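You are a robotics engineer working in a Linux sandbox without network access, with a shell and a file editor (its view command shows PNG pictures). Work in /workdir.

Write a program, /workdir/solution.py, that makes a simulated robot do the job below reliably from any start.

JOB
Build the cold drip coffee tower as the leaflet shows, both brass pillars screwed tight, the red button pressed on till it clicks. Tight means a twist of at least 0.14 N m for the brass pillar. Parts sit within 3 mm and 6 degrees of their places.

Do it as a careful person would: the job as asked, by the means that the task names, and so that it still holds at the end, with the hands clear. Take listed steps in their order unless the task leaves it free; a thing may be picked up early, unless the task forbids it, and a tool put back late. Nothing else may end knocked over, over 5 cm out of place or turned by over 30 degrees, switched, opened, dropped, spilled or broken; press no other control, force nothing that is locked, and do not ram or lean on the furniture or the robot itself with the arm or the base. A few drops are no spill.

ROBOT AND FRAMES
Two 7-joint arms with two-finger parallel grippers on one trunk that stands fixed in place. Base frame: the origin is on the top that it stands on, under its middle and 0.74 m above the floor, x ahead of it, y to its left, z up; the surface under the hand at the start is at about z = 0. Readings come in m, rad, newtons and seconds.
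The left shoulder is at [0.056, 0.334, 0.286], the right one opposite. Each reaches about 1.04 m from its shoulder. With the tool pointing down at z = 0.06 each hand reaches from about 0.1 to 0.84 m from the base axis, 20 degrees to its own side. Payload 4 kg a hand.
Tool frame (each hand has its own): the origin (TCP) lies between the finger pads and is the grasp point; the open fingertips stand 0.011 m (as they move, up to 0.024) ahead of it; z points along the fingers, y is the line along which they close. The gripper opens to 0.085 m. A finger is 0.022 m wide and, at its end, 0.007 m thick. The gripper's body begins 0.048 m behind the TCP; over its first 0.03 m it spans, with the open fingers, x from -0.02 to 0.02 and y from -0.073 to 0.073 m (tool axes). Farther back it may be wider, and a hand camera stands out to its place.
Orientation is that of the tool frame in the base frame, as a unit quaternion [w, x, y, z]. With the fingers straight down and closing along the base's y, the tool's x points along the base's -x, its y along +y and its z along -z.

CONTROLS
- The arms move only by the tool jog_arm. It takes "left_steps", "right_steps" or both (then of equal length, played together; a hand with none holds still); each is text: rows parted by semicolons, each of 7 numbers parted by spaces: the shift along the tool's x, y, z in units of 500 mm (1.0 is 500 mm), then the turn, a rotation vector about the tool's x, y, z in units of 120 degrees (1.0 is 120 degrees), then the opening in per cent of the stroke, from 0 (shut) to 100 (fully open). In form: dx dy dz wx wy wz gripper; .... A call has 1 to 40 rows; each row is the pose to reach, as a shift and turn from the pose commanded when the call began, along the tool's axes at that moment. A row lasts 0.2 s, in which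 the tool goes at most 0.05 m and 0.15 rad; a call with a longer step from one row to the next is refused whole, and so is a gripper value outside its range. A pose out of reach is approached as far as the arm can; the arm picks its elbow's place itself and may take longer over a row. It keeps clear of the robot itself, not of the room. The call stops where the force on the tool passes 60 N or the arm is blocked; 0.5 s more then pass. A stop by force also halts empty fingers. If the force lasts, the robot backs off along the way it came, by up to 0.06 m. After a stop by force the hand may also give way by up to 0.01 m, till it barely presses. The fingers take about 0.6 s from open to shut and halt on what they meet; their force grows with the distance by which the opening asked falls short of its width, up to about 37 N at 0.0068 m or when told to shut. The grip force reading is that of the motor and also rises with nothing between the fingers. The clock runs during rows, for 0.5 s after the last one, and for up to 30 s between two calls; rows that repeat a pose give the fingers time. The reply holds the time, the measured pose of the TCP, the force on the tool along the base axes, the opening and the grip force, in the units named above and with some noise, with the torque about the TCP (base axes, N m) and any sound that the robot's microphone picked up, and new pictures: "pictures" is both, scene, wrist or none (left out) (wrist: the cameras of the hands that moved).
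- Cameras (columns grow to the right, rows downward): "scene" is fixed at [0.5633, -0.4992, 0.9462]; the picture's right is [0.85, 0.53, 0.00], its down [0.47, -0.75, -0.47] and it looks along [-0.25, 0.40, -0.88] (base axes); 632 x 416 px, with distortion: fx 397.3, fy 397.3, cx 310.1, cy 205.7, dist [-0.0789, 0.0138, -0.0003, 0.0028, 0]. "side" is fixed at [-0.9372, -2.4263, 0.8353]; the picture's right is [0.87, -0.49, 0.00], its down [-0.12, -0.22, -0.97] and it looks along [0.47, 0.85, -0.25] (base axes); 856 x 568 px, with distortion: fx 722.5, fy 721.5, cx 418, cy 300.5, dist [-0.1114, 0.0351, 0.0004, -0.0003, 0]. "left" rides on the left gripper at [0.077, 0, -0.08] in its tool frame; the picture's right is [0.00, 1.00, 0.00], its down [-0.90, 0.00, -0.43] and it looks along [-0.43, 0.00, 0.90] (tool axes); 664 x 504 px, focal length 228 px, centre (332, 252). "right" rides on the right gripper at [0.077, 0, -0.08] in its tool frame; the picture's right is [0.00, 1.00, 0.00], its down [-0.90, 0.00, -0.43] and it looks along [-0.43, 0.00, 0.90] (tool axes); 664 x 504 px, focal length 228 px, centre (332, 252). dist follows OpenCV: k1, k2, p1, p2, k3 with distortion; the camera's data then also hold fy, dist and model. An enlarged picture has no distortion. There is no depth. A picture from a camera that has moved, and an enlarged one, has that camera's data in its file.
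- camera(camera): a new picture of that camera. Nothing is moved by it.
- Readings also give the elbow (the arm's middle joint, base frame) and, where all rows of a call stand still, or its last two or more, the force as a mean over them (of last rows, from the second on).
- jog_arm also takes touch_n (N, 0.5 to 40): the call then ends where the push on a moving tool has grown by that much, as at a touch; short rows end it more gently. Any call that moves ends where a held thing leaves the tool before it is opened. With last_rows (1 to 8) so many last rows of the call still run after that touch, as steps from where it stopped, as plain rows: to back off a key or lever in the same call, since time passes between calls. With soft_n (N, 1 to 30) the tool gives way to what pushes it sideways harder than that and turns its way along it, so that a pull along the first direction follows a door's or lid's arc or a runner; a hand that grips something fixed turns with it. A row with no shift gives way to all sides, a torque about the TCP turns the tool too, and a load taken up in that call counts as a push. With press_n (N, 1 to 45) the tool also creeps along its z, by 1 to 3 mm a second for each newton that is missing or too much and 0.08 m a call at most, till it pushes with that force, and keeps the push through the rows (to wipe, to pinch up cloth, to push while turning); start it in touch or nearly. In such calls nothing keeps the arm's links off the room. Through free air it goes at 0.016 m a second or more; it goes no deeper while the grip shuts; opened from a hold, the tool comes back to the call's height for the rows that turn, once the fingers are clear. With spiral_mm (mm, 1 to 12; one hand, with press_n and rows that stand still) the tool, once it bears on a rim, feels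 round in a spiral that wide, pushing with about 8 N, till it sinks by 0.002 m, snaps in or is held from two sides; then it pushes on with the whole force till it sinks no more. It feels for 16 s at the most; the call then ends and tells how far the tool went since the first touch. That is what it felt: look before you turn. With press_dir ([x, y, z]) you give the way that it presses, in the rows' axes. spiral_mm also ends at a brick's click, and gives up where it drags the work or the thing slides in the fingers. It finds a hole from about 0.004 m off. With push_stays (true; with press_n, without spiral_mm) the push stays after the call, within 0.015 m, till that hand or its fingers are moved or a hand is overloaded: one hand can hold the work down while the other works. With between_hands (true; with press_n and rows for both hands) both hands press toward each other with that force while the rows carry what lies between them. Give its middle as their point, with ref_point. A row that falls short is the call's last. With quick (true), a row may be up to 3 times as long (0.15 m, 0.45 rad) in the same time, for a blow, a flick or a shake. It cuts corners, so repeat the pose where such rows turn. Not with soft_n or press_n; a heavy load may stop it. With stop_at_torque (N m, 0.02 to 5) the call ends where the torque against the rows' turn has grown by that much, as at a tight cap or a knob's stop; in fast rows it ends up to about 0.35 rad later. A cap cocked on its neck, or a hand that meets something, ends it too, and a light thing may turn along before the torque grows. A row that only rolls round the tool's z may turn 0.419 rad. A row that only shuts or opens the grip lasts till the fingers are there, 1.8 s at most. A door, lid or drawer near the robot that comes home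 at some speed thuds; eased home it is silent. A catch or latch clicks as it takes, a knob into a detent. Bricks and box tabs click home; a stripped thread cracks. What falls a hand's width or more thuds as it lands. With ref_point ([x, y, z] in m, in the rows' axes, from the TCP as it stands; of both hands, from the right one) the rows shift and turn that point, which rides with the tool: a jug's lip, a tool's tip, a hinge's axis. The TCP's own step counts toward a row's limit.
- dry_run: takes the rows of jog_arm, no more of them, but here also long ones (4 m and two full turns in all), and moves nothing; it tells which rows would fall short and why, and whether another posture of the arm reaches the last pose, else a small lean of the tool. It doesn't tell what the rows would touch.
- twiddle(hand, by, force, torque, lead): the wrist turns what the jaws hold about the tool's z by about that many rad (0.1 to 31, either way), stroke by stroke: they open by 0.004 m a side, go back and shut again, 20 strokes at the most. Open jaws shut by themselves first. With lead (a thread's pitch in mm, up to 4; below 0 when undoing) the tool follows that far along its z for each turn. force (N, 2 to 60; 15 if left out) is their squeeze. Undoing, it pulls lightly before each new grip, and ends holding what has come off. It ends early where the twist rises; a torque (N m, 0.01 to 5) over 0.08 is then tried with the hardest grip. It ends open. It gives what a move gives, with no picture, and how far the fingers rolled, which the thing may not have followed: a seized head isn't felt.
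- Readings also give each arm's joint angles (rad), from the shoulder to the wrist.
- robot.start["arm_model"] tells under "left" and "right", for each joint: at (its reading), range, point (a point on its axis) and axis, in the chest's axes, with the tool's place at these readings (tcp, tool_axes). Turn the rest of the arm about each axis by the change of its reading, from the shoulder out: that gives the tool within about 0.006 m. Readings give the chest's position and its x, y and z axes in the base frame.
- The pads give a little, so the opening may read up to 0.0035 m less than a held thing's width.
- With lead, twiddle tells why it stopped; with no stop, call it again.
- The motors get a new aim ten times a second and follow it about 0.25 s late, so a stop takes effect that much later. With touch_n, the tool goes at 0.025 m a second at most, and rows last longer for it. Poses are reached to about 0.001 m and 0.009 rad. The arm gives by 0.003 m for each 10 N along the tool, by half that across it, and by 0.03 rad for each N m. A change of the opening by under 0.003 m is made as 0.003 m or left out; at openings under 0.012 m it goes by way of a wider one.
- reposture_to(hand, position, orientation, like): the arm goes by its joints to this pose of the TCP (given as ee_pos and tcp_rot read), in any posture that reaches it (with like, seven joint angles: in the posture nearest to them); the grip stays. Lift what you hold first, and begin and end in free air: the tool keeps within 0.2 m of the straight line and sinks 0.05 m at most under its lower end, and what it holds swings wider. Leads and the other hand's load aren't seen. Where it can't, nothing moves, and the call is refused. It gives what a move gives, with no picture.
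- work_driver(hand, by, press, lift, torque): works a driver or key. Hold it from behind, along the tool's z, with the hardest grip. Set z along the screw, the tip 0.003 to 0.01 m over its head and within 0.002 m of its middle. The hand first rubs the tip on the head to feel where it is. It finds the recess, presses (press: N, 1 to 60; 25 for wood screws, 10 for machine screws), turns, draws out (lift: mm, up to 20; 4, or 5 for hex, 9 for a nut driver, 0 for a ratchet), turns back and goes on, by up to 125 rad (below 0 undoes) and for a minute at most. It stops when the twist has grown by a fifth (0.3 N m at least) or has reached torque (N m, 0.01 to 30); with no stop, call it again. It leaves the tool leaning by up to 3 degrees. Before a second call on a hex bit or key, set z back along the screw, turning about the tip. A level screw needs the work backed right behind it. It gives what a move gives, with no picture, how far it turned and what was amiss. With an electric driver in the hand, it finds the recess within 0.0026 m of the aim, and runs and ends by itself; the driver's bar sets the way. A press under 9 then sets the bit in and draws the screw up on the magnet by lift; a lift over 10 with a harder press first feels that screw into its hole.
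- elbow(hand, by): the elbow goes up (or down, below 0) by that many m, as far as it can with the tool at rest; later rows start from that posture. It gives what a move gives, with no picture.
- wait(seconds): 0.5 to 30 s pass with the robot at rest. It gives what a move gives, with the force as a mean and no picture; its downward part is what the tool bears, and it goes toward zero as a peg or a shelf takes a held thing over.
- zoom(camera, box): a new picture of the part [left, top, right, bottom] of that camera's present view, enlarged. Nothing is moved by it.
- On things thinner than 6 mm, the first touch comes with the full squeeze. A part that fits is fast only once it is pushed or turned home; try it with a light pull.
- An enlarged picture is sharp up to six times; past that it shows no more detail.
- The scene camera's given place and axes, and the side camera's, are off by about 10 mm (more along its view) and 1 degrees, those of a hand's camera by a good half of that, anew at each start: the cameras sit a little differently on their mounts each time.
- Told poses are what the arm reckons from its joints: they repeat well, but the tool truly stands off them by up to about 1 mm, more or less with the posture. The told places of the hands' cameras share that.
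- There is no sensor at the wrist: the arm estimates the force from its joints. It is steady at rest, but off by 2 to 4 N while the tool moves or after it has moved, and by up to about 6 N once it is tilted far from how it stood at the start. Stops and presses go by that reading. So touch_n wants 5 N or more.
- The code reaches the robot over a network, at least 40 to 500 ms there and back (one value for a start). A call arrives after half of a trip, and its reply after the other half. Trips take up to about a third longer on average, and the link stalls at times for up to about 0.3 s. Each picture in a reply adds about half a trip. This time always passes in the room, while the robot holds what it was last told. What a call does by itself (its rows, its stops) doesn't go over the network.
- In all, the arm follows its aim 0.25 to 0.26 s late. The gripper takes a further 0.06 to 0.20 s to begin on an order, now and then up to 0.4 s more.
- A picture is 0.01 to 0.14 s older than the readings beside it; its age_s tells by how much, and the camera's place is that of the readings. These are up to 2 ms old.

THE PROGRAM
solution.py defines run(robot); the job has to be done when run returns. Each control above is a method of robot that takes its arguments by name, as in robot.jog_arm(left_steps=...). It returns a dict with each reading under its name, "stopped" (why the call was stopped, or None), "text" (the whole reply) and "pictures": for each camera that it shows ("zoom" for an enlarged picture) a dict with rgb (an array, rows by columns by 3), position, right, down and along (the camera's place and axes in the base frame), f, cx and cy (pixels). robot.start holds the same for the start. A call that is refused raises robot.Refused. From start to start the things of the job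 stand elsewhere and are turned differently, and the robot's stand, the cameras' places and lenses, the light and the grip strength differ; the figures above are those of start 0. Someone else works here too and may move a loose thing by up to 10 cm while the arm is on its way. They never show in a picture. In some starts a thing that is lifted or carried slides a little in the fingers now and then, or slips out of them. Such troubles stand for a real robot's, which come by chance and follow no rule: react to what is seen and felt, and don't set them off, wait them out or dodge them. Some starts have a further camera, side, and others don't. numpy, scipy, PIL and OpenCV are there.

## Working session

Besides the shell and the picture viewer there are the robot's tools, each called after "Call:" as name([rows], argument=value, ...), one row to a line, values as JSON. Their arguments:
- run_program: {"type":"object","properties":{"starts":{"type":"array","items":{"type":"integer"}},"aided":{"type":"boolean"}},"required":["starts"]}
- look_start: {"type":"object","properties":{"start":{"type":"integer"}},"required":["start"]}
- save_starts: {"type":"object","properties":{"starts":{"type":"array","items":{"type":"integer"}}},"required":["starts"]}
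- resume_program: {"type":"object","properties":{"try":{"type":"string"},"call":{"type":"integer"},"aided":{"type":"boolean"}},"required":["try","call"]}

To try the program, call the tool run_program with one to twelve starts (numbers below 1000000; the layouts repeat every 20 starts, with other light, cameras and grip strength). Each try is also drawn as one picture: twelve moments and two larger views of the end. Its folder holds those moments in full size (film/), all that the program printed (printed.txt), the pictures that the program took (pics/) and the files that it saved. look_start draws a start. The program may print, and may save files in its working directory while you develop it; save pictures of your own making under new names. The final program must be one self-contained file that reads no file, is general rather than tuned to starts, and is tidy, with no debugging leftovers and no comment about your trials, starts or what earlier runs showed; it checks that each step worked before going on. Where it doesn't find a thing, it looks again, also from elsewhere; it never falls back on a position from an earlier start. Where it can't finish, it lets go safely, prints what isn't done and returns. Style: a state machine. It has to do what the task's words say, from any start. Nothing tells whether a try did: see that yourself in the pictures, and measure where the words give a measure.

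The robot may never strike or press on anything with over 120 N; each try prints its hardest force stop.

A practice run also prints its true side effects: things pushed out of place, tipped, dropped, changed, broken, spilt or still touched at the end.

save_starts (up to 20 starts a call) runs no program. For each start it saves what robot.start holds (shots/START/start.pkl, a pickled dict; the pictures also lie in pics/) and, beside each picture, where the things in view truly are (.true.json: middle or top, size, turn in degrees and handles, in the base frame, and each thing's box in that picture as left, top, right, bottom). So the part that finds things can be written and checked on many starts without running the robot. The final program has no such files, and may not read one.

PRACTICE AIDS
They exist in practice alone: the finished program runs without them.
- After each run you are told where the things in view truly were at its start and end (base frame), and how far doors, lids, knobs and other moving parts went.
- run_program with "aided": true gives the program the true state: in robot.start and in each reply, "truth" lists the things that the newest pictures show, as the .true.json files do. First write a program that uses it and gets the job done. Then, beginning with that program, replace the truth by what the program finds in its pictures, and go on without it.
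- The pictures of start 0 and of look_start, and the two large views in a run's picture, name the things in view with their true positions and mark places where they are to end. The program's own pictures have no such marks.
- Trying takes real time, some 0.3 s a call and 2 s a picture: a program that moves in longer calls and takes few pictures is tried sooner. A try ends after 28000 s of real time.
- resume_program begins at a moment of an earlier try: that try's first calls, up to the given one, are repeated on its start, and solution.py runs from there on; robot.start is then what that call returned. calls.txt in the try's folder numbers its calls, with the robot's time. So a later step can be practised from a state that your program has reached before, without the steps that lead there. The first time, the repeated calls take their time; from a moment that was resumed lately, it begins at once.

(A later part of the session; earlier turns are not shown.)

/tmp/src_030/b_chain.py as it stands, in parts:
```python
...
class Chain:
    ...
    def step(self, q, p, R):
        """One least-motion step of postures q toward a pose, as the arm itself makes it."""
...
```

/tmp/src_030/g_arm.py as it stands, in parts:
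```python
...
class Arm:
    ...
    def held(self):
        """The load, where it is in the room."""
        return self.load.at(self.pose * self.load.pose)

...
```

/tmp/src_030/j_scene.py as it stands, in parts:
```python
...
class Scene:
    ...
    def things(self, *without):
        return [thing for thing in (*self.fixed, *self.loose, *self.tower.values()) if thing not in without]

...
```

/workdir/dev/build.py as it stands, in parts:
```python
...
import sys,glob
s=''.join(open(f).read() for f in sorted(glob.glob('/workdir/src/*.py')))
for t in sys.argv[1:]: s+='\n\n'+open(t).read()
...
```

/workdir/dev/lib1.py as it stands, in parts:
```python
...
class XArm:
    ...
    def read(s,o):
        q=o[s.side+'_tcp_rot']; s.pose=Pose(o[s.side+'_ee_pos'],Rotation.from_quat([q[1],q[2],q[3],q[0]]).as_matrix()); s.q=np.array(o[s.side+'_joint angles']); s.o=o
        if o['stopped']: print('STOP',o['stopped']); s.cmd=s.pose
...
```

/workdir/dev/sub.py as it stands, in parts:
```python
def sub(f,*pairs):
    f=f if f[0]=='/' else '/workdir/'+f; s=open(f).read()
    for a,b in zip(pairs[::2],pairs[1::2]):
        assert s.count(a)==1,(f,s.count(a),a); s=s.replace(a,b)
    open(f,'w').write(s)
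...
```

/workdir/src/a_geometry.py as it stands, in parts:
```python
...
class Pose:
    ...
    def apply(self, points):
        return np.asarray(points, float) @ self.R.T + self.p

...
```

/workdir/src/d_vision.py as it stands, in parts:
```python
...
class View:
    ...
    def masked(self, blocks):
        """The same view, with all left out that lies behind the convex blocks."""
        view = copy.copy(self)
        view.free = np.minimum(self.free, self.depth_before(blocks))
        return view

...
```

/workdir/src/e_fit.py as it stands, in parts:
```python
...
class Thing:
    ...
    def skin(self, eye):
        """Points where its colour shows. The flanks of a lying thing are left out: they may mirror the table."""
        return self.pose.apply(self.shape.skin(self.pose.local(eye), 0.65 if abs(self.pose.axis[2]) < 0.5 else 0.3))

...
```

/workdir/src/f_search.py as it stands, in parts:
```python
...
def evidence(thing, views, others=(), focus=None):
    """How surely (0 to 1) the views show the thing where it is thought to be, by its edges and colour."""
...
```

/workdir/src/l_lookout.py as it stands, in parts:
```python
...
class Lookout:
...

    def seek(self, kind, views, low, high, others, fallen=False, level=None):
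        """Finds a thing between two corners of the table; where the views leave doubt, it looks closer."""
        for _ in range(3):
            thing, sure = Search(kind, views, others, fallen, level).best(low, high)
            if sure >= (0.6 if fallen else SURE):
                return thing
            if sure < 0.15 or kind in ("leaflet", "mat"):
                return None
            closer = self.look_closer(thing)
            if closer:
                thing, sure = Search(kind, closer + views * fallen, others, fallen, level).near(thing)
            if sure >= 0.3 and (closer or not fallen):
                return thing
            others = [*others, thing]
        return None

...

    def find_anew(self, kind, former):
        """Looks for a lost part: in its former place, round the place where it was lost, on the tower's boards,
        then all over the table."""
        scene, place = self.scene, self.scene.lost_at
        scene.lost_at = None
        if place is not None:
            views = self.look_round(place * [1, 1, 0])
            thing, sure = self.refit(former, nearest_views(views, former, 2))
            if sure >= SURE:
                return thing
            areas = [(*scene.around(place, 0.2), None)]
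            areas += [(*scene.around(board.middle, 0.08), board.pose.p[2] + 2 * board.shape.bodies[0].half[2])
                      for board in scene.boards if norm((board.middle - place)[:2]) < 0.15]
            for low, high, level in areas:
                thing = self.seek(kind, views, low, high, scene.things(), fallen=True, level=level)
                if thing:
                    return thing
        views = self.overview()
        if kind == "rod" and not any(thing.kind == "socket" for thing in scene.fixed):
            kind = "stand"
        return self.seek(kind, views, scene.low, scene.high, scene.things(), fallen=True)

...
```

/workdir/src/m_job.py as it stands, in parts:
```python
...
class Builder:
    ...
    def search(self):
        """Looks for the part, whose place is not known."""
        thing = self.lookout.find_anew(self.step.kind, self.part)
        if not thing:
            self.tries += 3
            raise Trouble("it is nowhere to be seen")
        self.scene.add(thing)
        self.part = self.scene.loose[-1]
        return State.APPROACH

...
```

View /workdir/dev/t.png

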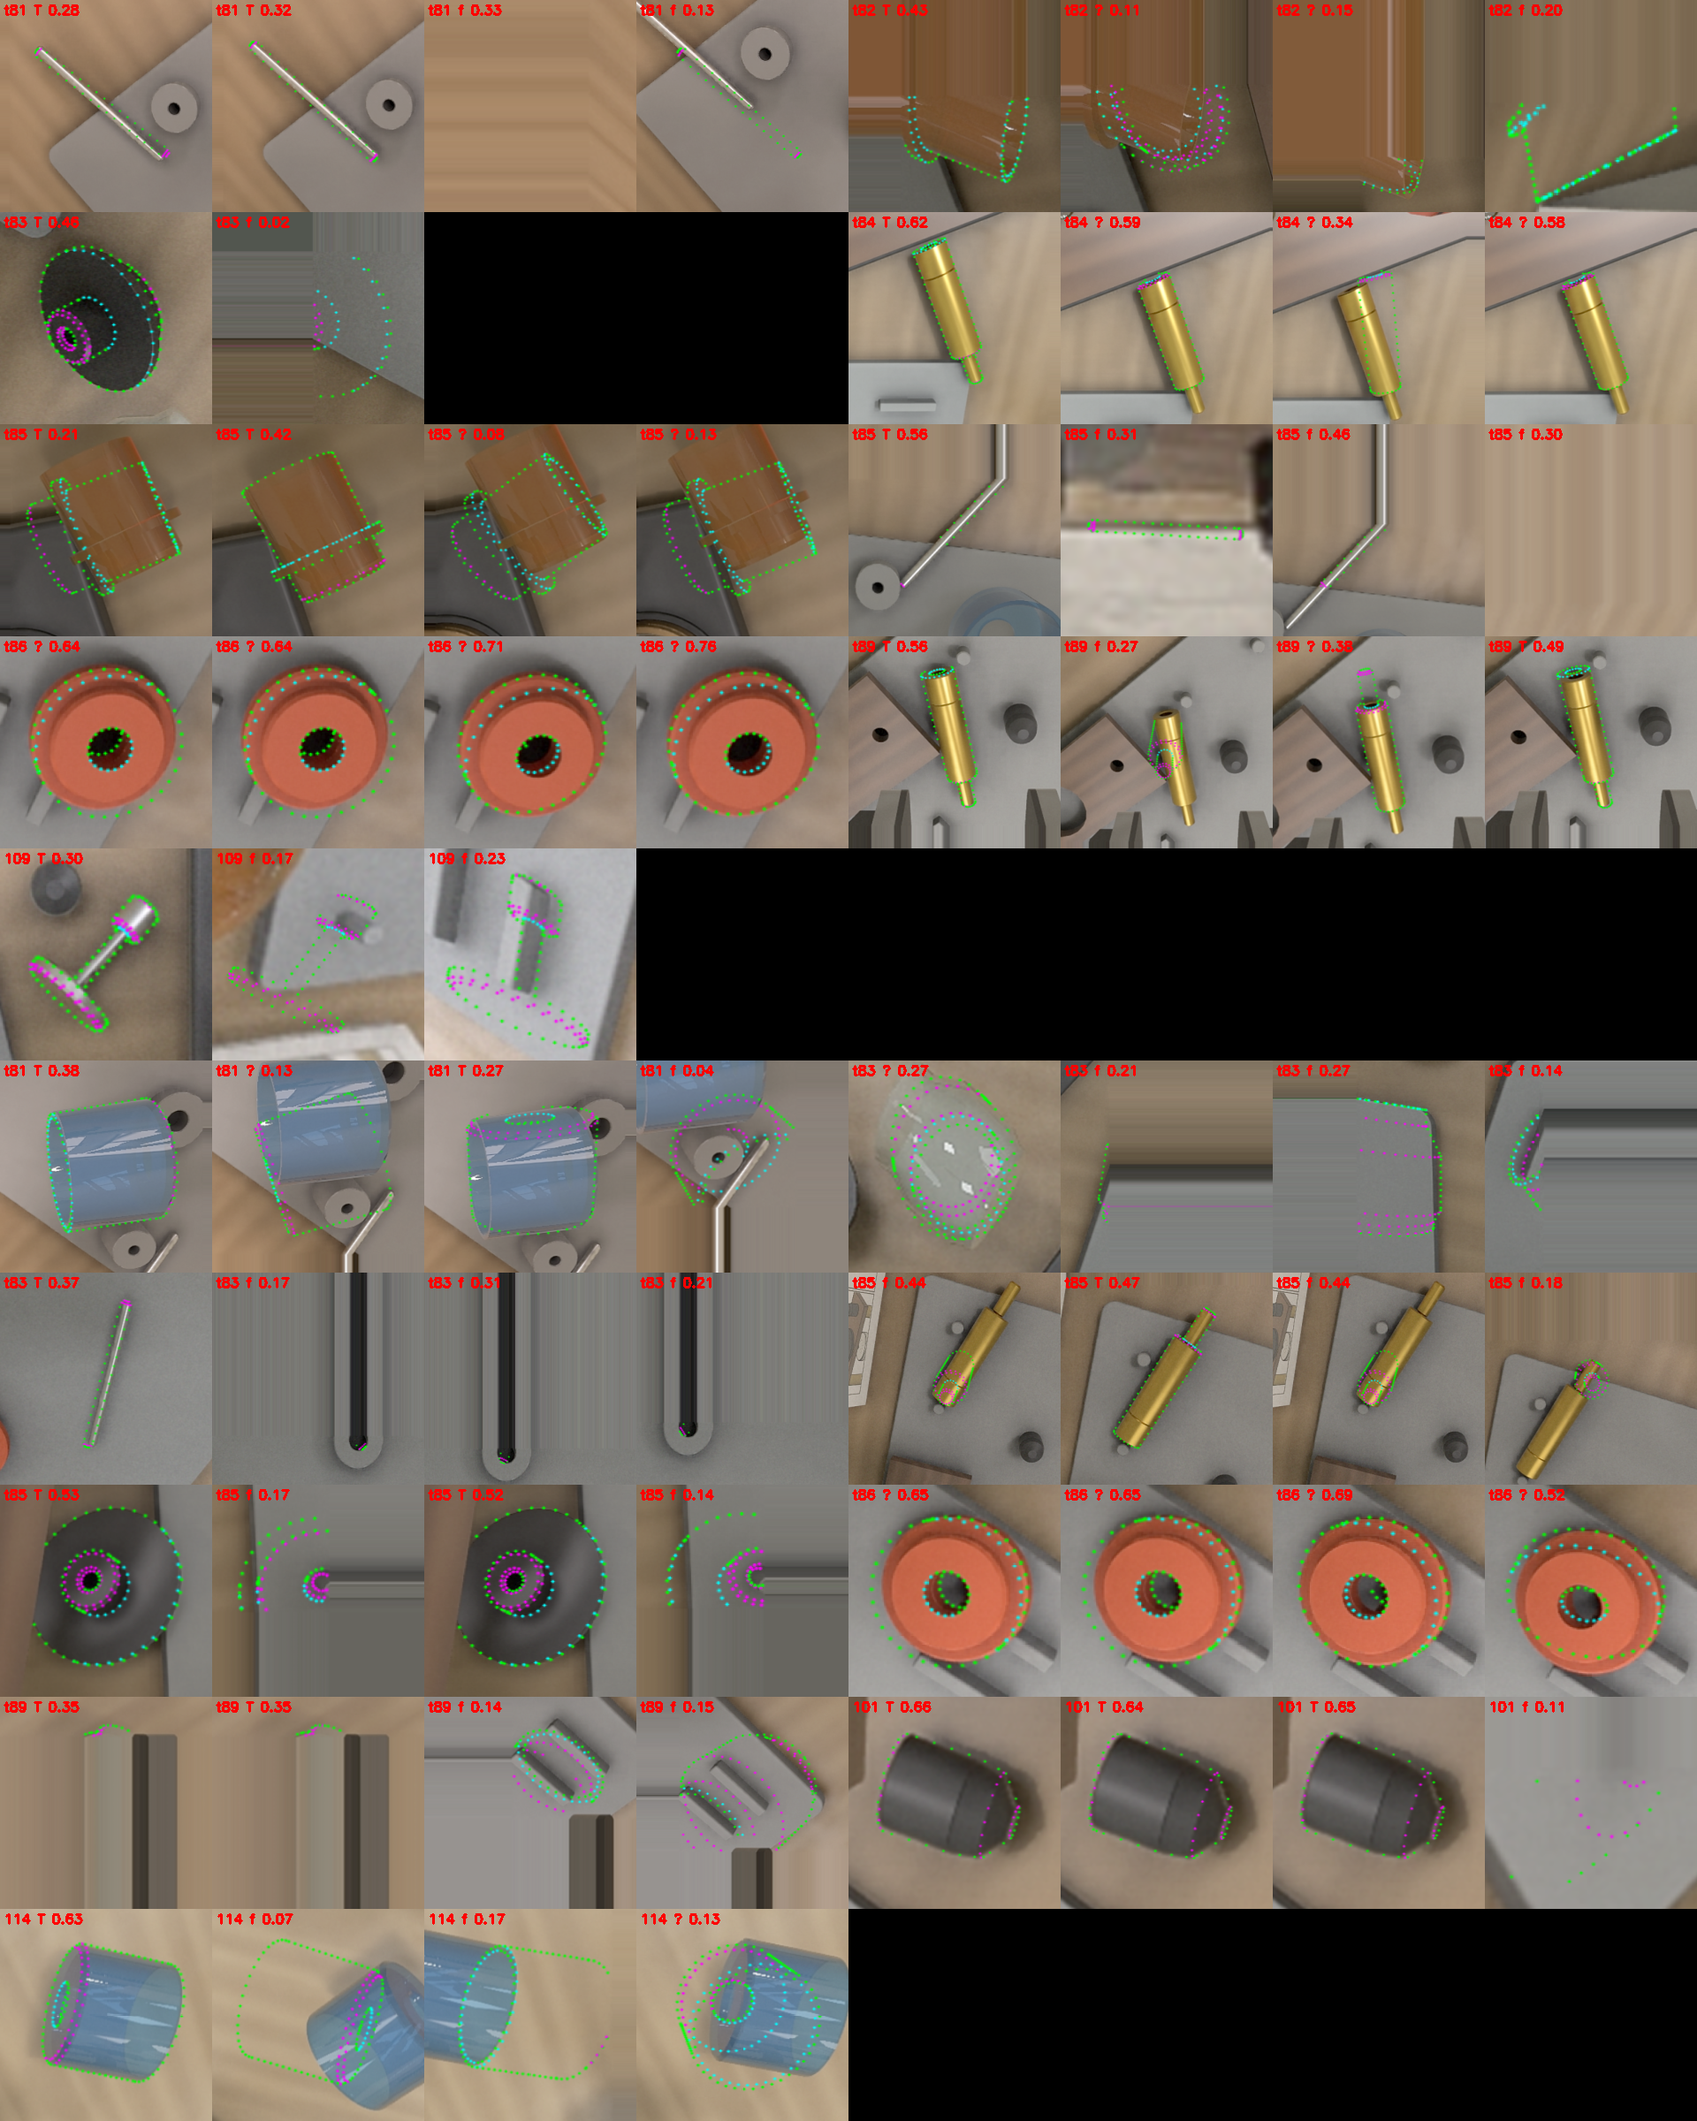

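```bash
cd /workdir && cat dev/tail_drop.py; cat /tmp/dropcfg.py; cat dev/tail_log.py; cat src/g_arm.py src/h_room.py
```

```text
# ======== dev only: forced drops ========
import random, os
_NAMES={'coaster':'coaster','carafe':'glass carafe','collar':'collar','deck':'deck','finial':'finial','chamber':'chamber','filter':'filter','spreader':'spreader','seat':'seat','rod':'rod','tank':'water tank','lid':'lid','pillar':'brass pillar','button':'button'}
_SKIP={'coaster':['carafe','collar'],'carafe':['collar'],'chamber':['filter','spreader'],'seat':['rod','tank','lid','button'],'rod':['lid','button'],'tank':['lid','button'],'lid':['button']}
_D=dict(step=None,row=None,state=None,truth=[],dropped=False); _get=Rec.__getattr__
def _getattr(s,n):
    g=_get(s,n)
    def f(**k):
        b=_B[0]; hit=False
        if n=='jog_arm' and b.arm.load and _D['row'] is not None and _D['state'] in('pick','carry') and b.arm.side+'_steps' in k:
            key=b.arm.side+'_steps'; rows=[r.split() for r in k[key].split(';')]
            if isinstance(_D['row'],float) and _D['state']=='carry': _D['row']=int(_D['row']*len(rows))
            if isinstance(_D['row'],int):
                if _D['row']<len(rows):
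                    i=_D['row']; rows=(rows+rows[-1:]*2)[:min(40,i+3)]
                    rows=[r if j<i else r[:6]+[str(min(100,(b.arm.opening+.008)/FULL_OPENING*100))] for j,r in enumerate(rows)]
                    k={**k,key:';'.join(' '.join(r) for r in rows)}; hit=True; _D['row']=None; _D['dropped']=True
                else: _D['row']-=len(rows)
        o=g(**k)
        if hit: b.arm.asked=b.arm.opening+.008; o={**o,'stopped':'the held thing left the tool'}; log(f'  DROP {b.step.name} #{s.n} {_D["state"]} row {i} at {_mm(o[b.arm.side+"_ee_pos"])}')
        if o.get('truth') and b.step and n in('zoom','camera'):
            t=[(tuple(np.round(np.array(t['centre'])*1000).astype(int).tolist()),t.get('tilt'),t.get('yaw')) for t in o['truth'] if _NAMES[b.step.kind] in t['name'] and 'centre' in t]
            if t and t!=_D['truth'] and _D['dropped'] and not b.arm.load: log('  TRUTH',t)
            _D['truth']=t or _D['truth']
        return o
    return f
Rec.__getattr__=_getattr
def _dstate(name):
    g=getattr(Builder,name)
    def f(b):
        global STEPS
        _D['state']=name
        if name=='finish' and b.step and b.step.name not in b.scene.tower:
            log('OUTCOME',b.step.name,'FAILED',_D['truth'])
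            if b.step.kind not in('deck','pillar'):
                STEPS=tuple(s for s in STEPS if s is not b.step and s.name not in _SKIP.get(b.step.name,()))
                if b.arm.load:
                    try: b.set_down()
                    except Trouble: b.arm.load=None; b.arm.grip(FULL_OPENING)
                b.tries=-1; b.scene.lost_at=None; b.step=None; _D['step']=None
                return State.CHOOSE
        o=g(b)
        if name=='choose' and b.step is not _D['step']:
            if _D['step']: log('OUTCOME',_D['step'].name,'ok' if _D['dropped'] else 'plain')
            _D.update(step=b.step,dropped=False,truth=[],row=None if random.random()>DROP.get(b.step.kind,DROP['*']) else random.randint(1,6) if random.random()<.55 else random.random())
        return o
    setattr(Builder,name,f)
for _s in State:
    if _s is not State.DONE: _dstate(_s.name.lower())
DROP={'*':1.0,'deck':.8,'pillar':.7}
# ======== dev only ========
import pickle, time, traceback, resource
np.set_printoptions(precision=2,suppress=True,linewidth=200)
cv2.setNumThreads(1)
_LOG=open('log.txt','w',buffering=1)
def log(*a): print(*a,file=_LOG)
def _mm(p): return np.round(np.array(p)*1000,1)
def _t(t): return f'{t.kind}{_mm(t.pose.p)} lean{np.round(np.degrees(t.pose.axis[:2]),1)}'+('' if t.shape.round else f' yaw {np.degrees(t.pose.yaw):.1f}')
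_KEYS=('head pan','time:','chest ','left_','right_','left joints','right joints')
class Rec:
    def __init__(s,r): s.r=r; s.start=r.start; s.Refused=r.Refused; s.calls=[]; s.n=globals().get('CALL0',0); s.g={}; s.t=0; s.save('start',{},r.start)
    def save(s,n,k,o): s.calls.append((s.n,n,k,{**o,'pictures':{c:{a:b for a,b in p.items() if a!='rgb'} for c,p in o.get('pictures',{}).items()}}))
    def __getattr__(s,n):
        def f(**k):
            s.n+=1
            try: o=getattr(s.r,n)(**k)
            except s.Refused as e: log(f'  #{s.n} {n} REFUSED {e}'); s.calls.append((s.n,n,k,str(e))); raise
            s.save(n,k,o); s.t=o.get('time',s.t)
            side=k.get('hand') or ('left' if 'left_steps' in k else 'right')
            extra=' | '.join(l for l in o['text'].split('\n') if l and not l.startswith(_KEYS)) if n not in('zoom','camera') else ''
            extra=extra.replace('the force on the tool changed by as much as was asked; the commanded pose now lies on the row\'s line, as far along as the tool got','TOUCH')
            opts={a:b for a,b in k.items() if not a.endswith('_steps')}
            if n not in('zoom','camera'):
                gf=o[side+'_gripper_force']
                if s.g.get(side,0)>8 and gf<0.7*s.g[side] and any(a.load for a in _B[0].arms): extra+=f' GRIPDIP {s.g[side]}->{gf}'
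                s.g[side]=gf
            if n not in('zoom','camera') and (extra or opts or o['stopped']):
                log(f'  #{s.n} t{s.t} {n} {opts} p{_mm(o[side+"_ee_pos"])} F{o[side+"_wrist_force"]} w{o[side+"_grip_width"]*1000:.1f} g{o[side+"_gripper_force"]} {extra}')
            return o
        return f
def _ov(v,things,others,focus=None):
    im=(255*np.clip(v.rgb*v.gain/255,0,1)**.7).astype(np.uint8)[:,:,::-1].copy()
    for t in things:
        p,_,w=seen_edges(v,t,[o for o in others if o.shape is not t.shape or norm(o.pose.p-t.pose.p)>.012],focus)
        for (a,b),ww in zip(v.project(t.pose.apply(p))-.5,w): cv2.circle(im,(int(a*16),int(b*16)),20,(0,255,0) if ww>.9 else (255,255,0) if ww>.4 else (255,0,255),-1,cv2.LINE_AA,4)
    return im
_FITS=[]; _PIC=[0]; _pic=Arm.picture
def _picture(s,*a,**k):
    p=_pic(s,*a,**k); _PIC[0]+=1; return p
Arm.picture=_picture; _look=Arm.look
def _lookf(s,*a,**k):
    v=_look(s,*a,**k); v.serial=_PIC[0]-1; v.gain=s.gain; return v
Arm.look=_lookf
def _keep(who,thing,out,views,leeway,others,focus):
    T=lambda t:(t.kind,t.pose.p,t.pose.R)
    _FITS.append(dict(n=_B[0].robot.n,who=who,thing=T(thing),out=T(out),leeway=leeway,others=[T(t) for t in others],focus=focus,views=[(v.serial,v.camera.p,v.camera.R,v.gain,cv2.imencode('.png',np.uint16(np.minimum(v.free,6)*1e4))[1].tobytes()) for v in views]))
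_LF=[]; _fit=fit; _B=[]; _DEPTH=[0]
def fit(thing,views,leeway,others=(),focus=None):
    out=_fit(thing,views,leeway,others,focus); import sys; who=sys._getframe(1).f_code.co_name
    if who=='refit': who=sys._getframe(2).f_code.co_name
    if who=='fit_load': who='measure_load'
    if who not in('near','is_gone'):
        b=_B[0]; d=out.pose.p-thing.pose.p; e=[round(float(evidence(out,[v],others,focus)),2) for v in views]
        if who!='measure_load' or not _LF: _keep(who,thing,out,views,leeway,others,focus)
        if who=='measure_load': _LF.append((out,e,views,others)); return out
        log(f'  fit#{b.robot.n} {who} {_t(out)} d{_mm(d)} tool-d{_mm(d@b.arm.pose.R)} ev{e}')
        cv2.imwrite(f'f{b.robot.n:03d}_{who}_{thing.kind}{len(_DEPTH)}.jpg',np.hstack([_ov(v,[out],others,focus) for v in views]),[1,80]); _DEPTH.append(0)
    return out
def _wrap(cls,name,show):
    g=getattr(cls,name)
    def f(s,*a,**k):
        t0=time.time(); o=g(s,*a,**k); m=show(s,o,a)
        if m: log(m,f'[{time.time()-t0:.0f}s]')
        return o
    setattr(cls,name,f)
_wrap(Search,'best',lambda s,o,a:f'  search {s.kind} {o[1]:.2f} '+(_t(o[0]) if o[0] else ''))
_ml=Lookout.measure_load
def ml(s,arm,**k):
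    h=arm.held; _LF.clear(); o=_ml(s,arm,**k); n=arm.held; d=n.pose.p-h.pose.p; N=_B[0].robot.n
    log(f'  load#{N} {_t(n)} tool-d{_mm(d@arm.pose.R)} '+' '.join(f'{(t.pose.p-h.pose.p)[2]*1000:.1f}:{e}' for t,e,_,_ in _LF)+(' SLID' if norm(d)>.003 else ''))
    cv2.imwrite(f'f{N:03d}_load_{n.kind}.jpg',np.hstack([_ov(v,[n],_LF[0][3]) for v in _LF[0][2]]),[1,80]); return o
Lookout.measure_load=ml
_gone=is_gone
def is_gone(t,v,o):
    r=_gone(t,v,o)
    if r: log('  GONE',_t(t))
    return r
_near=Search.near
def near(s,*a,**k):
    import sys; o=_near(s,*a,**k)
    if sys._getframe(1).f_code.co_name not in('best','<listcomp>','<genexpr>'): log(f'  near {o[1]:.2f} {_t(o[0])}')
    return o
Search.near=near
def _snap(b):
    T=lambda t:(t.kind,t.pose.p.tolist(),t.pose.R.tolist()); s=b.scene
    return dict(fixed=[T(t) for t in s.fixed],loose=[T(t) for t in s.loose],tower={k:T(t) for k,t in s.tower.items()},low=s.low.tolist(),high=s.high.tolist(),
                arms=[(a.mount.p.tolist(),a.mount.R.tolist(),np.array(a.gain).tolist(),a.asked,a.aim.p.tolist(),a.aim.R.tolist()) for a in b.arms],call=b.robot.n,arm_model={h:{k:np.array(v).tolist() for k,v in m.items()} for h,m in b.robot.start['arm_model'].items()})
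_SNAPS={}
def _state(name):
    g=getattr(Builder,name)
    def f(b):
        if name=='choose' and b.scene.tower:
            _SNAPS[b.robot.n]=_snap(b); pickle.dump(_SNAPS,open('snaps.pkl','wb'))
            if len(b.scene.tower)-1>=globals().get('STOP_AFTER',99): return State.DONE
        if name=='calibrate' and 'SNAP' in globals():
            T=lambda k,p,R:Thing(k,Pose(p,R)); s=b.scene; s.fixed=[T(*t) for t in SNAP['fixed']]; s.loose=[T(*t) for t in SNAP['loose']]; s.tower={k:T(*t) for k,t in SNAP['tower'].items()}; s.low,s.high=np.array(SNAP['low']),np.array(SNAP['high'])
            for t in s.loose: s.rest(t)
            for a,m in zip(b.arms,SNAP['arms']): a.mount=Pose(m[0],m[1]); a.gain=np.array(m[2]); a.asked=m[3]; a.aim=Pose(m[4],m[5]) if len(m)==6 else a.aim
            return State.CHOOSE
        if name not in('choose',): log(f'{"== " if name=="approach" else ""}{name} {b.step.name if b.step else ""} {b.arm.side} #{b.robot.n} t{b.robot.t} real{time.time()-_T0:.0f} cpu{time.process_time():.0f} mb{resource.getrusage(0).ru_maxrss//1000}')
        try: o=g(b)
        except Exception as e: log('  !!',type(e).__name__,e); raise
        if name in('insert','screw','click') and b.arm.load: log('  RESULT',b.step.name,'off',_mm(b.arm.held.pose.p-b.seat.p))
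        if name=='approach': log('  plan',b.arm.side,'yaw',round(np.degrees(Pose(R=b.arm.pose.R@POINTING_DOWN).yaw)),'open',round(b.plan.opening*1000),'q',b.arm.posture)
        if name=='pick': log('  grip',round(b.arm.opening*1000,1))
        if name=='carry': log('  yaw',round(np.degrees(Pose(R=b.arm.pose.R@POINTING_DOWN).yaw)),'q',b.arm.posture,'grip',round(b.arm.opening*1000,1))
        return o
    setattr(Builder,name,f)
for _s in State:
    if _s is not State.DONE: _state(_s.name.lower())
_T0=time.time()
def run(robot):
    r=Rec(robot)
    if 'SNAP' in globals() and 'arm_model' not in r.start: r.start={**r.start,'arm_model':SNAP['arm_model']}
    b=Builder(r); _B.append(b)
    try: b.run()
    except Exception: log(traceback.format_exc()); print(traceback.format_exc()[-600:])
    finally: pickle.dump(r.calls,open('calls.pkl','wb')); pickle.dump(_FITS,open('fits.pkl','wb'))


# ---------------------------------------------------------------------- arms

ROW_SHIFT, ROW_TURN, ROWS_A_CALL = 0.045, 0.14, 40
PICTURE = np.array([664.0, 504.0])
LINK_RADIUS = 0.055
TOUCH = 7.0
FELL_SHORT = "it fell short"
TRUNK = np.array([(0, 0, 0.03), (0.04, 0, 0.085), (-0.07, 0, 0.085)] + [(-0.03 * i, 0, 0.1 + 0.1 * i) for i in range(6)])


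class Trouble(Exception):
    """Something did not go as it was meant to."""


class Slip(Trouble):
    """The held thing has left the fingers."""


def link_balls(joints):
    """Middles of balls along the upper arm and the forearm, for the joints' points of one or more postures."""
    shares = np.linspace(0, 1, 8)[:, None]
    return np.concatenate([joints[..., a, None, :] * (1 - shares) + joints[..., b, None, :] * shares
                           for a, b in ((1, 3), (3, 5))], axis=-2)


class Arm:
    """One arm with its hand and camera: what it reads, what it holds and how it is moved."""

    def __init__(self, robot, side):
        start = robot.start
        self.robot, self.side, self.outward = robot, side, EY if side == "left" else -EY
        self.chain = Chain(start["arm_model"][side], Pose(start["chest position"], np.transpose(start["chest axes"])))
        self.column = self.chain.shoulder * [1, 1, 0] + UP * np.linspace(0, self.chain.shoulder[2], 8)[:, None]
        self.other, self.load, self.slid, self.mount, self.gain, self.heard = None, None, 0.0, Pose(), 1.0, ""
        self.camera_offsets = np.zeros((0, 7))
        self.take_in(start)
        self.aim, self.asked = self.pose, FULL_OPENING

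    def take_in(self, reply):
        reading = {key[len(self.side) + 1:]: value for key, value in reply.items() if key.startswith(self.side)}
        w, x, y, z = reading["tcp_rot"]
        self.pose = Pose(reading["ee_pos"], Rotation.from_quat([x, y, z, w]).as_matrix())
        self.posture, self.opening = np.array(reading["joint angles"]), reading["grip_width"]
        self.heard += reply.get("heard", "")

    @property
    def held(self):
        """The load, where it is in the room."""
        return self.load.at(self.pose * self.load.pose)

    @property
    def slack(self):
        """The room to leave under the load, should it slide."""
        return max(0.025, GRIPS[self.load.kind].span - self.slid)

    @property
    def holding(self):
        """Whether something keeps the fingers from closing as far as they were asked to."""
        return self.opening > self.asked + 0.8 * MM

    @property
    def joints(self):
        return self.chain.forward(self.posture[None])[0][0]

    def line(self, start, end, step=ROW_SHIFT, posture=None):
        """Poses along a straight move; from a given posture, the hand turns the way that its wrist has room."""
        swings = [shortest_turn(-UP, pose.axis) for pose in (start, end)]
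        first, last = (Pose(R=swing.T @ pose.R @ POINTING_DOWN).yaw for swing, pose in zip(swings, (start, end)))
        swing, change, spin = turn_vector(swings[0]), np.subtract(*map(turn_vector, swings[::-1])), wrap(last - first)
        if posture is not None:
            a, b = (pose.p - self.chain.hand * pose.axis - self.chain.shoulder for pose in (start, end))
            sense = -self.outward[1]
            wrist = posture[6] + sense * (spin - np.arctan2(b[1], b[0]) + np.arctan2(a[1], a[0]))
            spin += sense * (wrap(wrist) - wrist)
        count = int(max(norm(end.p - start.p) / step, (norm(change) + abs(spin)) / ROW_TURN)) + 1
        return [Pose(start.p + share * (end.p - start.p), turn(swing + share * change) @ tool_axes(first + share * spin))
                for share in np.arange(1, count + 1) / count]

    def jog(self, poses, opening=None, **options):
        """Goes through the poses, a row each. Returns why the robot stopped before their end, if it did."""
        self.asked = self.asked if opening is None else float(np.clip(opening, 0, FULL_OPENING))
        for i in range(0, len(poses), ROWS_A_CALL):
            start, part = self.aim, poses[i:i + ROWS_A_CALL]
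            rows = [(*start.local(pose.p) / 0.5, *turn_vector(start.R.T @ pose.R) / np.radians(120),
                     100 * self.asked / FULL_OPENING) for pose in part]
            steps = ";".join(" ".join(f"{number:.6f}" for number in row) for row in rows)
            stop = self.command(self.robot.jog_arm, **{f"{self.side}_steps": steps}, **options)
            if stop and "row's line" in stop:
                self.aim = min(part, key=lambda pose: norm(pose.p - self.pose.p))
                along = unit(part[-1].p - start.p)
                self.aim = self.aim.moved(along * (along @ (self.pose.p - self.aim.p)))
            if stop or "press_n" in options:
                return stop
            off, turned = self.pose.p - part[-1].p, turn_vector(self.pose.R @ part[-1].R.T)
            if norm(off) > 0.008 or norm(turned) > 0.06:
                return FELL_SHORT
            trust = min(0.3 + 2 * norm(part[-1].p - start.p), 0.7)
            self.aim = part[-1].turned(trust * turned).moved(trust * off)
        return None

    def command(self, control, **arguments):
        """Calls one of the robot's controls and goes on from where that leaves the hand."""
        reply = control(**arguments)
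        self.take_in(reply)
        self.aim = self.pose
        if self.load and ("left the tool" in (reply["stopped"] or "") or not self.holding):
            raise Slip(f"the {self.load.kind} slipped out of the fingers")
        return reply["stopped"]

    def travel(self, poses, opening=None, **options):
        """Goes through the poses in free air."""
        stop = self.jog(poses, opening, **options)
        if stop == FELL_SHORT and norm(self.pose.p - poses[-1].p) < 0.025:
            stop = self.jog(self.line(self.aim, poses[-1], 0.015), **options)
        if stop:
            raise Trouble(f"the {self.side} arm stopped: {stop}")

    def go(self, goal, opening=None, step=ROW_SHIFT, **options):
        self.travel(self.line(self.aim, goal, step), opening, **options)

    def settle(self, goal, step=0.02, **options):
        """Goes to a pose nearby, and again while the arm misses it by more than its usual play."""
        for _ in range(4):
            self.go(goal, step=step, **options)
            if norm((goal.p - self.pose.p)[:2]) < 0.8 * MM and norm(turn_vector(self.pose.R.T @ goal.R)) < 0.009:
                break

    def lower(self, height, step=0.002, touch=TOUCH):
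        """Goes straight down until the TCP is at a height. Tells whether the hand met something before."""
        return bool(self.jog(self.line(self.aim, self.aim.lifted(height - self.aim.p[2]), step), touch_n=touch))

    def grip(self, opening):
        self.jog([self.aim], opening)

    def blocks(self):
        """Convex blocks that cover the arm, without its hand."""
        ball = 0.9 * LINK_RADIUS * unit(np.array(list(np.ndindex(3, 3, 3))) - 1.0)
        return [middle + ball for middle in (*self.column, *link_balls(self.joints))]

    def calibrate_camera(self):
        """Learns where the camera sits and how it renders colours. The hand has to be open."""
        pictures = [self.picture(), self.picture(PICTURE * [0.5, 0.75], 2)]
        self.mount, _ = calibrate([View(picture, opening=self.opening) for picture in pictures])
        self.gain = white_balance(View(pictures[0], self.mount, self.opening))

    def picture(self, middle=PICTURE / 2, times=1):
        if times > 1:
            half = PICTURE / 2 / times
            middle = np.clip(middle, half, PICTURE - half)
            box = [float(edge) for edge in (*(middle - half), *(middle + half))]
            picture = self.robot.zoom(camera=self.side, box=box)["pictures"]["zoom"]
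        else:
            picture = self.robot.camera(camera=self.side)["pictures"][self.side]
        return {**picture, "position": self.camera_place(picture["position"])}

    def camera_place(self, told):
        """The camera's told place, less its steady offsets (along the tool's and the base's axes) from the tool's."""
        axes = np.hstack([self.pose.R, np.eye(3)])
        rows = np.vstack([self.camera_offsets, np.column_stack([axes, told - self.pose.apply(HAND_CAMERA.p)])])
        self.camera_offsets = rows
        return told - axes @ np.linalg.lstsq(rows[:, :6], rows[:, 6], rcond=0.05)[0]

    def look(self, point=None, radius=None, load=True):
        """A new view: the whole one, or an enlarged one of a ball round a point. With load, that counts as in the way."""
        if point is None:
            picture = self.picture()
        else:
            seen = (self.pose * HAND_CAMERA * self.mount).local(point)
            depth = max(seen[2], 0.03)
            picture = self.picture(PICTURE / 2 + 228 * seen[:2] / depth, min(6, 1.1 * depth ** 2 / norm(seen) / radius))
        other_hand = self.other.pose.apply(box_corners(*hand_boxes(self.other.opening)))
        trunk = TRUNK[:, None] + box_corners(np.zeros((1, 3)), np.full((1, 3), 0.045))
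        in_the_way = [*self.blocks(), *self.other.blocks(), *other_hand, *trunk]
        view = View(picture, self.mount, self.opening, self.gain, in_the_way)
        return view.masked(self.held) if load and self.load else view


# ------------------------------------------------------------------ planning

TRAVEL_HEIGHT = 0.13
TRAVEL_GAP = 0.015
JOINT_MARGIN = 0.04
HUBS = (0.38, 0.2), (0.45, 0.0), (0.47, 0.33)


class Way(NamedTuple):
    """Rows that the arm can follow, with the pose and the posture in which they leave it."""
    rows: list
    pose: Pose
    posture: np.ndarray


def backward(pose):
    """The shift along the fingers that takes the hand one unit higher."""
    return pose.axis / min(pose.axis[2], -0.5)


class Room:
    """All that one arm has to keep clear of, and the ways between it."""

    def __init__(self, arm, things, walls, alone=False):
        self.arm, self.things, self.walls = arm, things, walls
        other = arm.other
        hand = other.pose.apply([(0, -0.035, -0.01), (0, 0.035, -0.01), (0, -0.04, -0.06), (0, 0.04, -0.06),
                                 (0.06, 0, -0.11), (0.03, 0, -0.16), (0, 0, -0.11), (0, 0, -0.21), (0, 0, -0.26)])
        self.balls = np.concatenate([TRUNK, other.column, *([] if alone else [link_balls(other.joints), hand])])
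        solid = [thing.pose.apply(thing.shape.points) for thing in things if thing.kind != "mat"]
        balls = np.concatenate([self.balls, arm.column])
        self.points = np.concatenate([balls, *solid])
        self.radii = LINK_RADIUS * (np.arange(len(self.points)) < len(balls))
        self.tree, self.ball_tree = cKDTree(np.concatenate([[(0, 0, -1)], *solid])), cKDTree(self.balls)
        self._departures = {}

    def gap(self, pose, opening, load=None, floor=-1.0):
        """How far the hand at a pose keeps from all above the floor, but for the table and the mats.

        A load counts too, with the room that it would take if it slid down in the fingers.
        """
        middles, halves = hand_boxes(opening)
        points = pose.local(self.points)
        near = np.all(np.abs(points - (0.025, 0, -0.14)) < (0.11, 0.12, 0.25) + self.radii[:, None], axis=1)
        near &= self.points[:, 2] + self.radii > floor
        beyond = np.abs(points[near].T[:, None] - middles.T[:, :, None]) - halves.T[:, :, None]
        beyond[0, -2:], beyond[1, -2:] = norm(points[near, :2]) - halves[-2:, :1], -1
        gaps = (np.sqrt(np.sum(np.maximum(beyond, 0) ** 2, axis=0)) + np.minimum(beyond.max(axis=0), 0)).min(axis=0)
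        gap = (gaps - self.radii[near]).min(initial=0.03)
        for slide in (0, self.arm.slack) if load else ():
            points = (pose * load.pose).lifted(-slide).local(self.points) - load.shape.middle
            gap = min(gap, (np.maximum(load.shape.outside(points), np.abs(points[:, 2]) - load.shape.middle[2])
                            - self.radii).min())
        return min(gap, (self.walls - hand_corners(pose, opening)[:, :2]).min())

    def headroom(self, pose, opening):
        """How far the hand at a pose keeps above the table and the mats."""
        corners = hand_corners(pose, opening)
        return (corners[:, 2] - support_height(self.things, corners, "hand")).min()

    def links_free(self, postures):
        """Whether the arm's links keep clear of all, for each of the postures."""
        links = link_balls(self.arm.chain.forward(postures)[0])[:, 2:]
        gaps = [self.tree.query(links, distance_upper_bound=0.1)[0], (self.walls - links[..., :2]).min(axis=2),
                links[..., 2], self.ball_tree.query(links)[0] - LINK_RADIUS]
        return np.min(gaps, axis=(0, 2)) > LINK_RADIUS + 0.025

    def raise_elbow(self):
        """Brings the elbow, which drifts as the arm works, back up as far as there is room."""
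        arm = self.arm
        postures = arm.chain.rising(arm.posture)
        free = self.links_free(postures)
        heights = arm.chain.forward(postures)[0][np.cumsum(~free & (np.cumsum(free) > 0)) == 0, 3, 2]
        if heights[-1] > heights[0] + 0.012:
            arm.command(arm.robot.elbow, hand=arm.side, by=float(heights[-1] - heights[0]))

    def reaches(self, pose):
        postures = self.arm.chain.postures(pose)
        return len(postures) and self.links_free(postures).any()

    def extend(self, way, end, opening=None, least=TRAVEL_GAP):
        """The way, led on straight to a pose; None unless the arm has room for that.

        With an opening, the hand too has to keep the least gap, or the one that it sets out with.
        """
        if way is None or norm(end.p - way.pose.p) + norm(end.R - way.pose.R).sum() < 1e-6:
            return way
        chain, leg = self.arm.chain, self.arm.line(way.pose, end, 0.04, way.posture)
        postures = chain.follow(way.posture, leg)
        if postures is None or chain.margin(postures).min() < min(JOINT_MARGIN, chain.margin(way.posture) - 0.005):
            return None
        if not self.links_free(postures)[2 * (not way.rows):].all():
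            return None
        if opening is not None:
            least = min(least, self.least_gap(way.pose, opening))
            if any(self.gap(pose, opening, self.arm.load) <= least for pose in leg):
                return None
        return Way([*way.rows, *way.rows[-1:], *leg], end, postures[-1])

    def least_gap(self, pose, opening):
        """The gap to keep near a pose: the usual one, or what the pose itself leaves."""
        return min(TRAVEL_GAP, self.gap(pose, opening, self.arm.load) - MM)

    def travel_height(self, pose):
        """The height at which the hand, turned as at a pose, and its load pass over all loose things."""
        load = self.arm.load
        return TRAVEL_HEIGHT + max(0.025, pose.p[2] - load.at(pose * load.pose).bottom if load else 0)

    def departures(self, opening, detour):
        """The ways up from where the hand is, the lowest first; with a detour, they lead on to an open place."""
        if (opening, detour) not in self._departures:
            arm, start = self.arm, self.arm.aim
            here, low = Way([], start, arm.posture), self.travel_height(start)
            if detour:
                hubs = [Pose(x * EX + y * arm.outward + UP * z, start.R) for z in (low + 0.04, low + 0.16) for x, y in HUBS]
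                firsts = [*self.departures(opening, False), here]
                ways = [next(filter(None, (self.extend(way, hub, opening) for way in firsts)), None) for hub in hubs]
            else:
                rises = dict.fromkeys(max(0, height - start.p[2]) for height in (*np.arange(low, 0.46, 0.05), low - 0.025))
                ways = [self.extend(here, start.lifted(rise), opening)
                        or self.extend(here, start.moved(backward(start) * rise), opening) for rise in rises]
            self._departures[opening, detour] = [way for way in ways if way and self.gap(way.pose, opening, arm.load) > MM]
        return self._departures[opening, detour]

    def route(self, goals):
        """The first of the goals to which a way is free, by its number, and the rows that lead there; or None.

        A goal is a pose, the hand's opening on the way, and the poses to which the arm has to go on from there.
        """
        goals = [(i, *goal) for i, goal in enumerate(goals)]
        for first, detour in itertools.product(range(0, len(goals), 6), (False, True)):
            for i, goal, opening, onward in goals[first:first + 6]:
                least = self.least_gap(goal, opening)
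                for way in self.departures(opening, detour):
                    if detour:
                        way = self.extend(way, Pose(way.pose.p, goal.R), opening)
                    height = way and max(way.pose.p[2] * (not detour or way.pose.p[2] > 0.25), self.travel_height(goal))
                    for pose in (goal.lifted(max(0, height - goal.p[2])), goal) if way else ():
                        way = self.extend(way, pose, opening, least)
                    if functools.reduce(self.extend, onward, way):
                        return i, way.rows or [goal]
        return None
```

```bash
cd /workdir && grep -n "pose.apply(\(self\|thing\).shape.points)" src/*.py | cut -c1-170; cat > /tmp/e.py <<'E'
exec(open('dev/sub.py').read())
import re,glob
for f in glob.glob('src/*.py'):
    s=open(f).read(); t=re.sub(r'(self|thing)\.pose\.apply\(\1\.shape\.points\)',r'\1.points',s)
    if t!=s: open(f,'w').write(t)
sub('src/e_fit.py','''    @property
    def bottom(self):''','''    @property
    def points(self):
        return self.pose.apply(self.shape.points)

    @property
    def bottom(self):''')
sub('src/g_arm.py','view.masked(self.held)','view.masked([self.held.points])')
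sub('src/l_lookout.py','''    def seek(self, kind, views, low, high, others, fallen=False, level=None):''','''    def seek(self, kind, views, low, high, others, fallen=False, level=None, enough=0.3):''',
'''            if sure >= 0.3 and (closer or not fallen):''','''            if sure >= enough and (closer or not fallen):''',
'''    def find_anew(self, kind, former):
        """Looks for a lost part: in its former place, round the place where it was lost, on the tower's boards,
        then all over the table."""
        scene, place = self.scene, self.scene.lost_at
        scene.lost_at = None
''','''    def find_anew(self, kind, former, enough):
        """Looks for a lost part: in its former place, round the place where it was lost, on the tower's boards,
        then all over the table, until it shows with enough evidence."""
        scene, place = self.scene, self.scene.lost_at
''','''scene.things(), fallen=True, level=level)''','''scene.things(), fallen=True, level=level, enough=enough)''',
'''scene.high, scene.things(), fallen=True)''','''scene.high, scene.things(), fallen=True, enough=enough)''')
sub('src/m_job.py','''        """Looks for the part, whose place is not known."""
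        thing = self.lookout.find_anew(self.step.kind, self.part)
''','''        """Looks for the part, whose place is not known. After a search in vain, fainter signs of it will do."""
        thing = self.lookout.find_anew(self.step.kind, self.part, 0.3 if self.tries < 5 else 0.22)
''','''        self.part = self.scene.loose[-1]
''','''        self.part, self.scene.lost_at = self.scene.loose[-1], None
''')
E
python3 /tmp/e.py; grep -n "\.points" src/e_fit.py src/j_scene.py src/h_room.py src/l_lookout.py | cut -c1-150; grep -B3 -A12 "fingers closed" runs/030_start118/log.txt | cut -c1-170; grep -h -A4 "^pick collar" runs/0{27,29,30}*/log.txt | grep "  grip" | tr '\n' ' '
```

```text
src/e_fit.py:20:        return self.pose.apply(self.shape.points)[:, 2].min()
src/e_fit.py:24:        return self.pose.apply(self.shape.points)[:, 2].max()
src/h_room.py:32:        solid = [thing.pose.apply(thing.shape.points) for thing in things if thing.kind != "mat"]
src/j_scene.py:48:        solid = [thing.pose.apply(thing.shape.points)[:, :2] for thing in things if thing.kind != "mat"]
src/l_lookout.py:240:        seen = fit(platform, [view.masked([thing.pose.apply(thing.shape.points)])], leeway_of(0.002), self.scene.things(platform))
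src/e_fit.py:20:        return self.pose.apply(self.shape.points)
src/e_fit.py:24:        return self.points[:, 2].min()
src/e_fit.py:28:        return self.points[:, 2].max()
src/j_scene.py:48:        solid = [thing.points[:, :2] for thing in things if thing.kind != "mat"]
src/h_room.py:32:        solid = [thing.points for thing in things if thing.kind != "mat"]
src/h_room.py:34:        self.points = np.concatenate([balls, *solid])
src/h_room.py:35:        self.radii = LINK_RADIUS * (np.arange(len(self.points)) < len(balls))
src/h_room.py:45:        points = pose.local(self.points)
src/h_room.py:47:        near &= self.points[:, 2] + self.radii > floor
src/h_room.py:53:            points = (pose * load.pose).lifted(-slide).local(self.points) - load.shape.middle
src/l_lookout.py:239:        seen = fit(platform, [view.masked([thing.points])], leeway_of(0.002), self.scene.things(platform))
pick collar right #87 t164.3 real647 cpu92 mb299
  fit#89 measure_part collar[ 303.8 -460.7   -0.2] lean[0. 0.] d[-4.6 -0.  -0.2] tool-d[1.6 4.3 0.2] ev[0.76]
  #91 t169.4 jog_arm {'touch_n': 12} p[ 303.8 -460.6   27.3] F[-0.4, -0.3, 1.7] w70.0 g0.0 
  !! Trouble the fingers closed to 41 mm, not on it
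recover collar right #92 t170.7 real658 cpu92 mb299
search collar right #94 t173.3 real661 cpu92 mb299
  fit#99 find_anew collar[ 303.  -461.4   -0.2] lean[0. 0.] d[-0.8 -0.7 -0.1] tool-d[-1.1  0.3  0.1] ev[0.0, 0.0]
  search collar 0.81 collar[ 216.7 -450.     1.1] lean[ 0.3 -0.5] [5s]
== approach collar right #99 t178.0 real680 cpu97 mb299
  plan right yaw 20 open 70 q [-2.52 -1.2  -1.17  2.21 -0.77  1.51 -1.1 ]
locate collar right #100 t192.4 real696 cpu98 mb299
  fit#102 refind collar[ 217.2 -450.2   -0. ] lean[0. 0.] d[ 0.5 -0.2 -0. ] tool-d[-0.4 -0.4 -0.1] ev[0.92]
  near 0.92 collar[ 217.2 -450.2   -0. ] lean[0. 0.]
  fit#102 refind collar[ 217.1 -450.3   14. ] lean[-0.  0.] d[-0.1 -0.1  0. ] tool-d[ 0.1 -0.1  0. ] ev[0.55]
pick collar right #102 t192.4 real700 cpu99 mb299
  fit#104 measure_part collar[ 216.6 -450.3   -0.1] lean[0. 0.] d[-0.7 -0.1 -0.1] tool-d[0.6 0.1 0.3] ev[0.9]
  grip 43.7   grip 44.0   grip 43.5   grip 43.2   grip 44.0   grip 43.5   grip 43.5   grip 43.6   grip 43.7   grip 43.6   grip 43.6   grip 43.9   grip 43.7   grip 43.9   grip 43.3   grip 43.3   grip 43.7   grip 43.5   grip 43.3   grip 43.5   grip 43.5   grip 43.2   grip 43.2   grip 43.6   grip 43.6   grip 43.2   grip 43.1   grip 43.5   grip 43.2   grip 43.6 
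```

```bash
cd /workdir && sed -i 's/0.65 if abs(self.pose.axis\[2\]) < 0.5 else 0.3/0.65 if abs(self.pose.axis[2]) < 0.35 else 0.3/' src/e_fit.py && sed -i "s/row=None if random.random()>DROP.get(b.step.kind,DROP\['\*'\]) else random.randint(1,6) if random.random()<.55 else random.random())/row=None if random.random()>DROP.get(b.step.kind,DROP['*']) else random.randint(1,6) if random.random()<DROP.get('early',.55) else .85*random.random())/" dev/tail_drop.py && echo "DROP={'*':0.0,'early':0.0,'carafe':.7,'collar':.3,'pillar':.2,'chamber':.6,'filter':.9,'spreader':.3,'seat':.2,'rod':.6,'tank':.6,'lid':.7,'button':.9}" > /tmp/dropcfg.py && python3 dev/build.py dev/tail_log.py /tmp/dropcfg.py dev/tail_drop.py && cat dev/svchk.py | head -20; cat dev/mock_all.py | head -30; ls dev
```

```text
2567 lines
"""svchk.py RUN.. : survey result against truth"""
exec(open('/workdir/dev/common.py').read())
for r in sys.argv[1:]:
    r=r.rstrip('/').split('/')[-1]; S=list(pickle.load(open(f'/workdir/runs/{r}/snaps.pkl','rb')).values())[0]; st=int(r.split('start')[1])
    T=[Thing(k,Pose(p,R)) for k,p,R in S['fixed']+S['loose']+list(S['tower'].values())]
    miss=list(SEARCH_ORDER); [miss.remove(t.kind) for t in T if t.kind in miss]
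    bad=[]
    for t in true_things(st):
        d=min([norm(t.middle-u.middle) for u in T if u.kind.replace('stand','rod')==t.kind],default=9)
        if d>.003: bad.append(f'{t.kind}:{d*1000:.1f}')
    L=open(f'/workdir/runs/{r}/log.txt').read()
    ev=sorted((float(l.split()[2]),l.split()[1]) for l in L.split('\n') if l.startswith('  search'))[:3]
    print(r,'missing',miss,'off',bad,'weak',ev,'bounds',np.round(S['low'],2),np.round(S['high'],2),'calls',S['call'],[l.split()[-1] for l in L.split('\n') if ' mb' in l][-1])
"""mock_all.py [runs..]: plans every layout"""
import sys; _A=sys.argv[1:]
exec(open('/workdir/dev/mock.py').read())
RUNS=_A or ['013_start0']+[r.split('/')[-1] for r in sorted(glob.glob('/workdir/runs/02[01]_start*'))]+[f'019_start{i}' for i in(2,5,9,16)]
import io,contextlib,multiprocessing as mp
def one(r):
    f=io.StringIO(); t0=time.process_time()
    with contextlib.redirect_stdout(f):
        b=mocked(r,0); b.run()
    L=f.getvalue().split('\n'); odd=[l.strip() for l in L if l and not(l.startswith('  ') and 'lean 0 -> ' in l and ('LOCATE' in l or 'ALIGN' in l))]
    return f'{r} rows {b.robot.rows} cpu {time.process_time()-t0:.0f}: '+' | '.join(odd).replace('approach ','a:').replace('carry ','c:').replace(' -> LOCATE','').replace(' -> ALIGN','').replace(' yaw ',' y').replace(' lean ',' L').replace(' left',' l').replace(' right',' r').replace('The tower is built.','OK')
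with mp.Pool(2) as p:
    for o in p.imap(one,RUNS): print(o,flush=True)
ba.py
build.py
case.sh
common.py
dims.py
dims2.py
drops.py
ev.sh
ex_base.py
fits.py
grid.py
grip.pkl
grip_ba.py
grip_ba2.py
he.pkl
kin0.py
lay.png
lay.py
lay2.py
leaf_a.png
leaf_b.png
leaf_c.png
leaflet.png
lg.sh
lib0.py
lib1.py
lost.py
lostb.py
lostb.sh
mock.py
mock_all.py
mounts.pkl
resume.py
scenes0.png
scenes1.png
show_head.py
side.py
stat.py
stitch.py
stuck.py
sub.py
svchk.py
t.png
t2.png
t3.png
t_base.py
t_col.py
t_det.py
t_det2.py
t_det3.py
t_he.py
t_he2.py
t_hold.py
t_leaf.py
t_parts.py
t_parts2.py
tail_drop.py
tail_log.py
tail_survey.py
why.py
```

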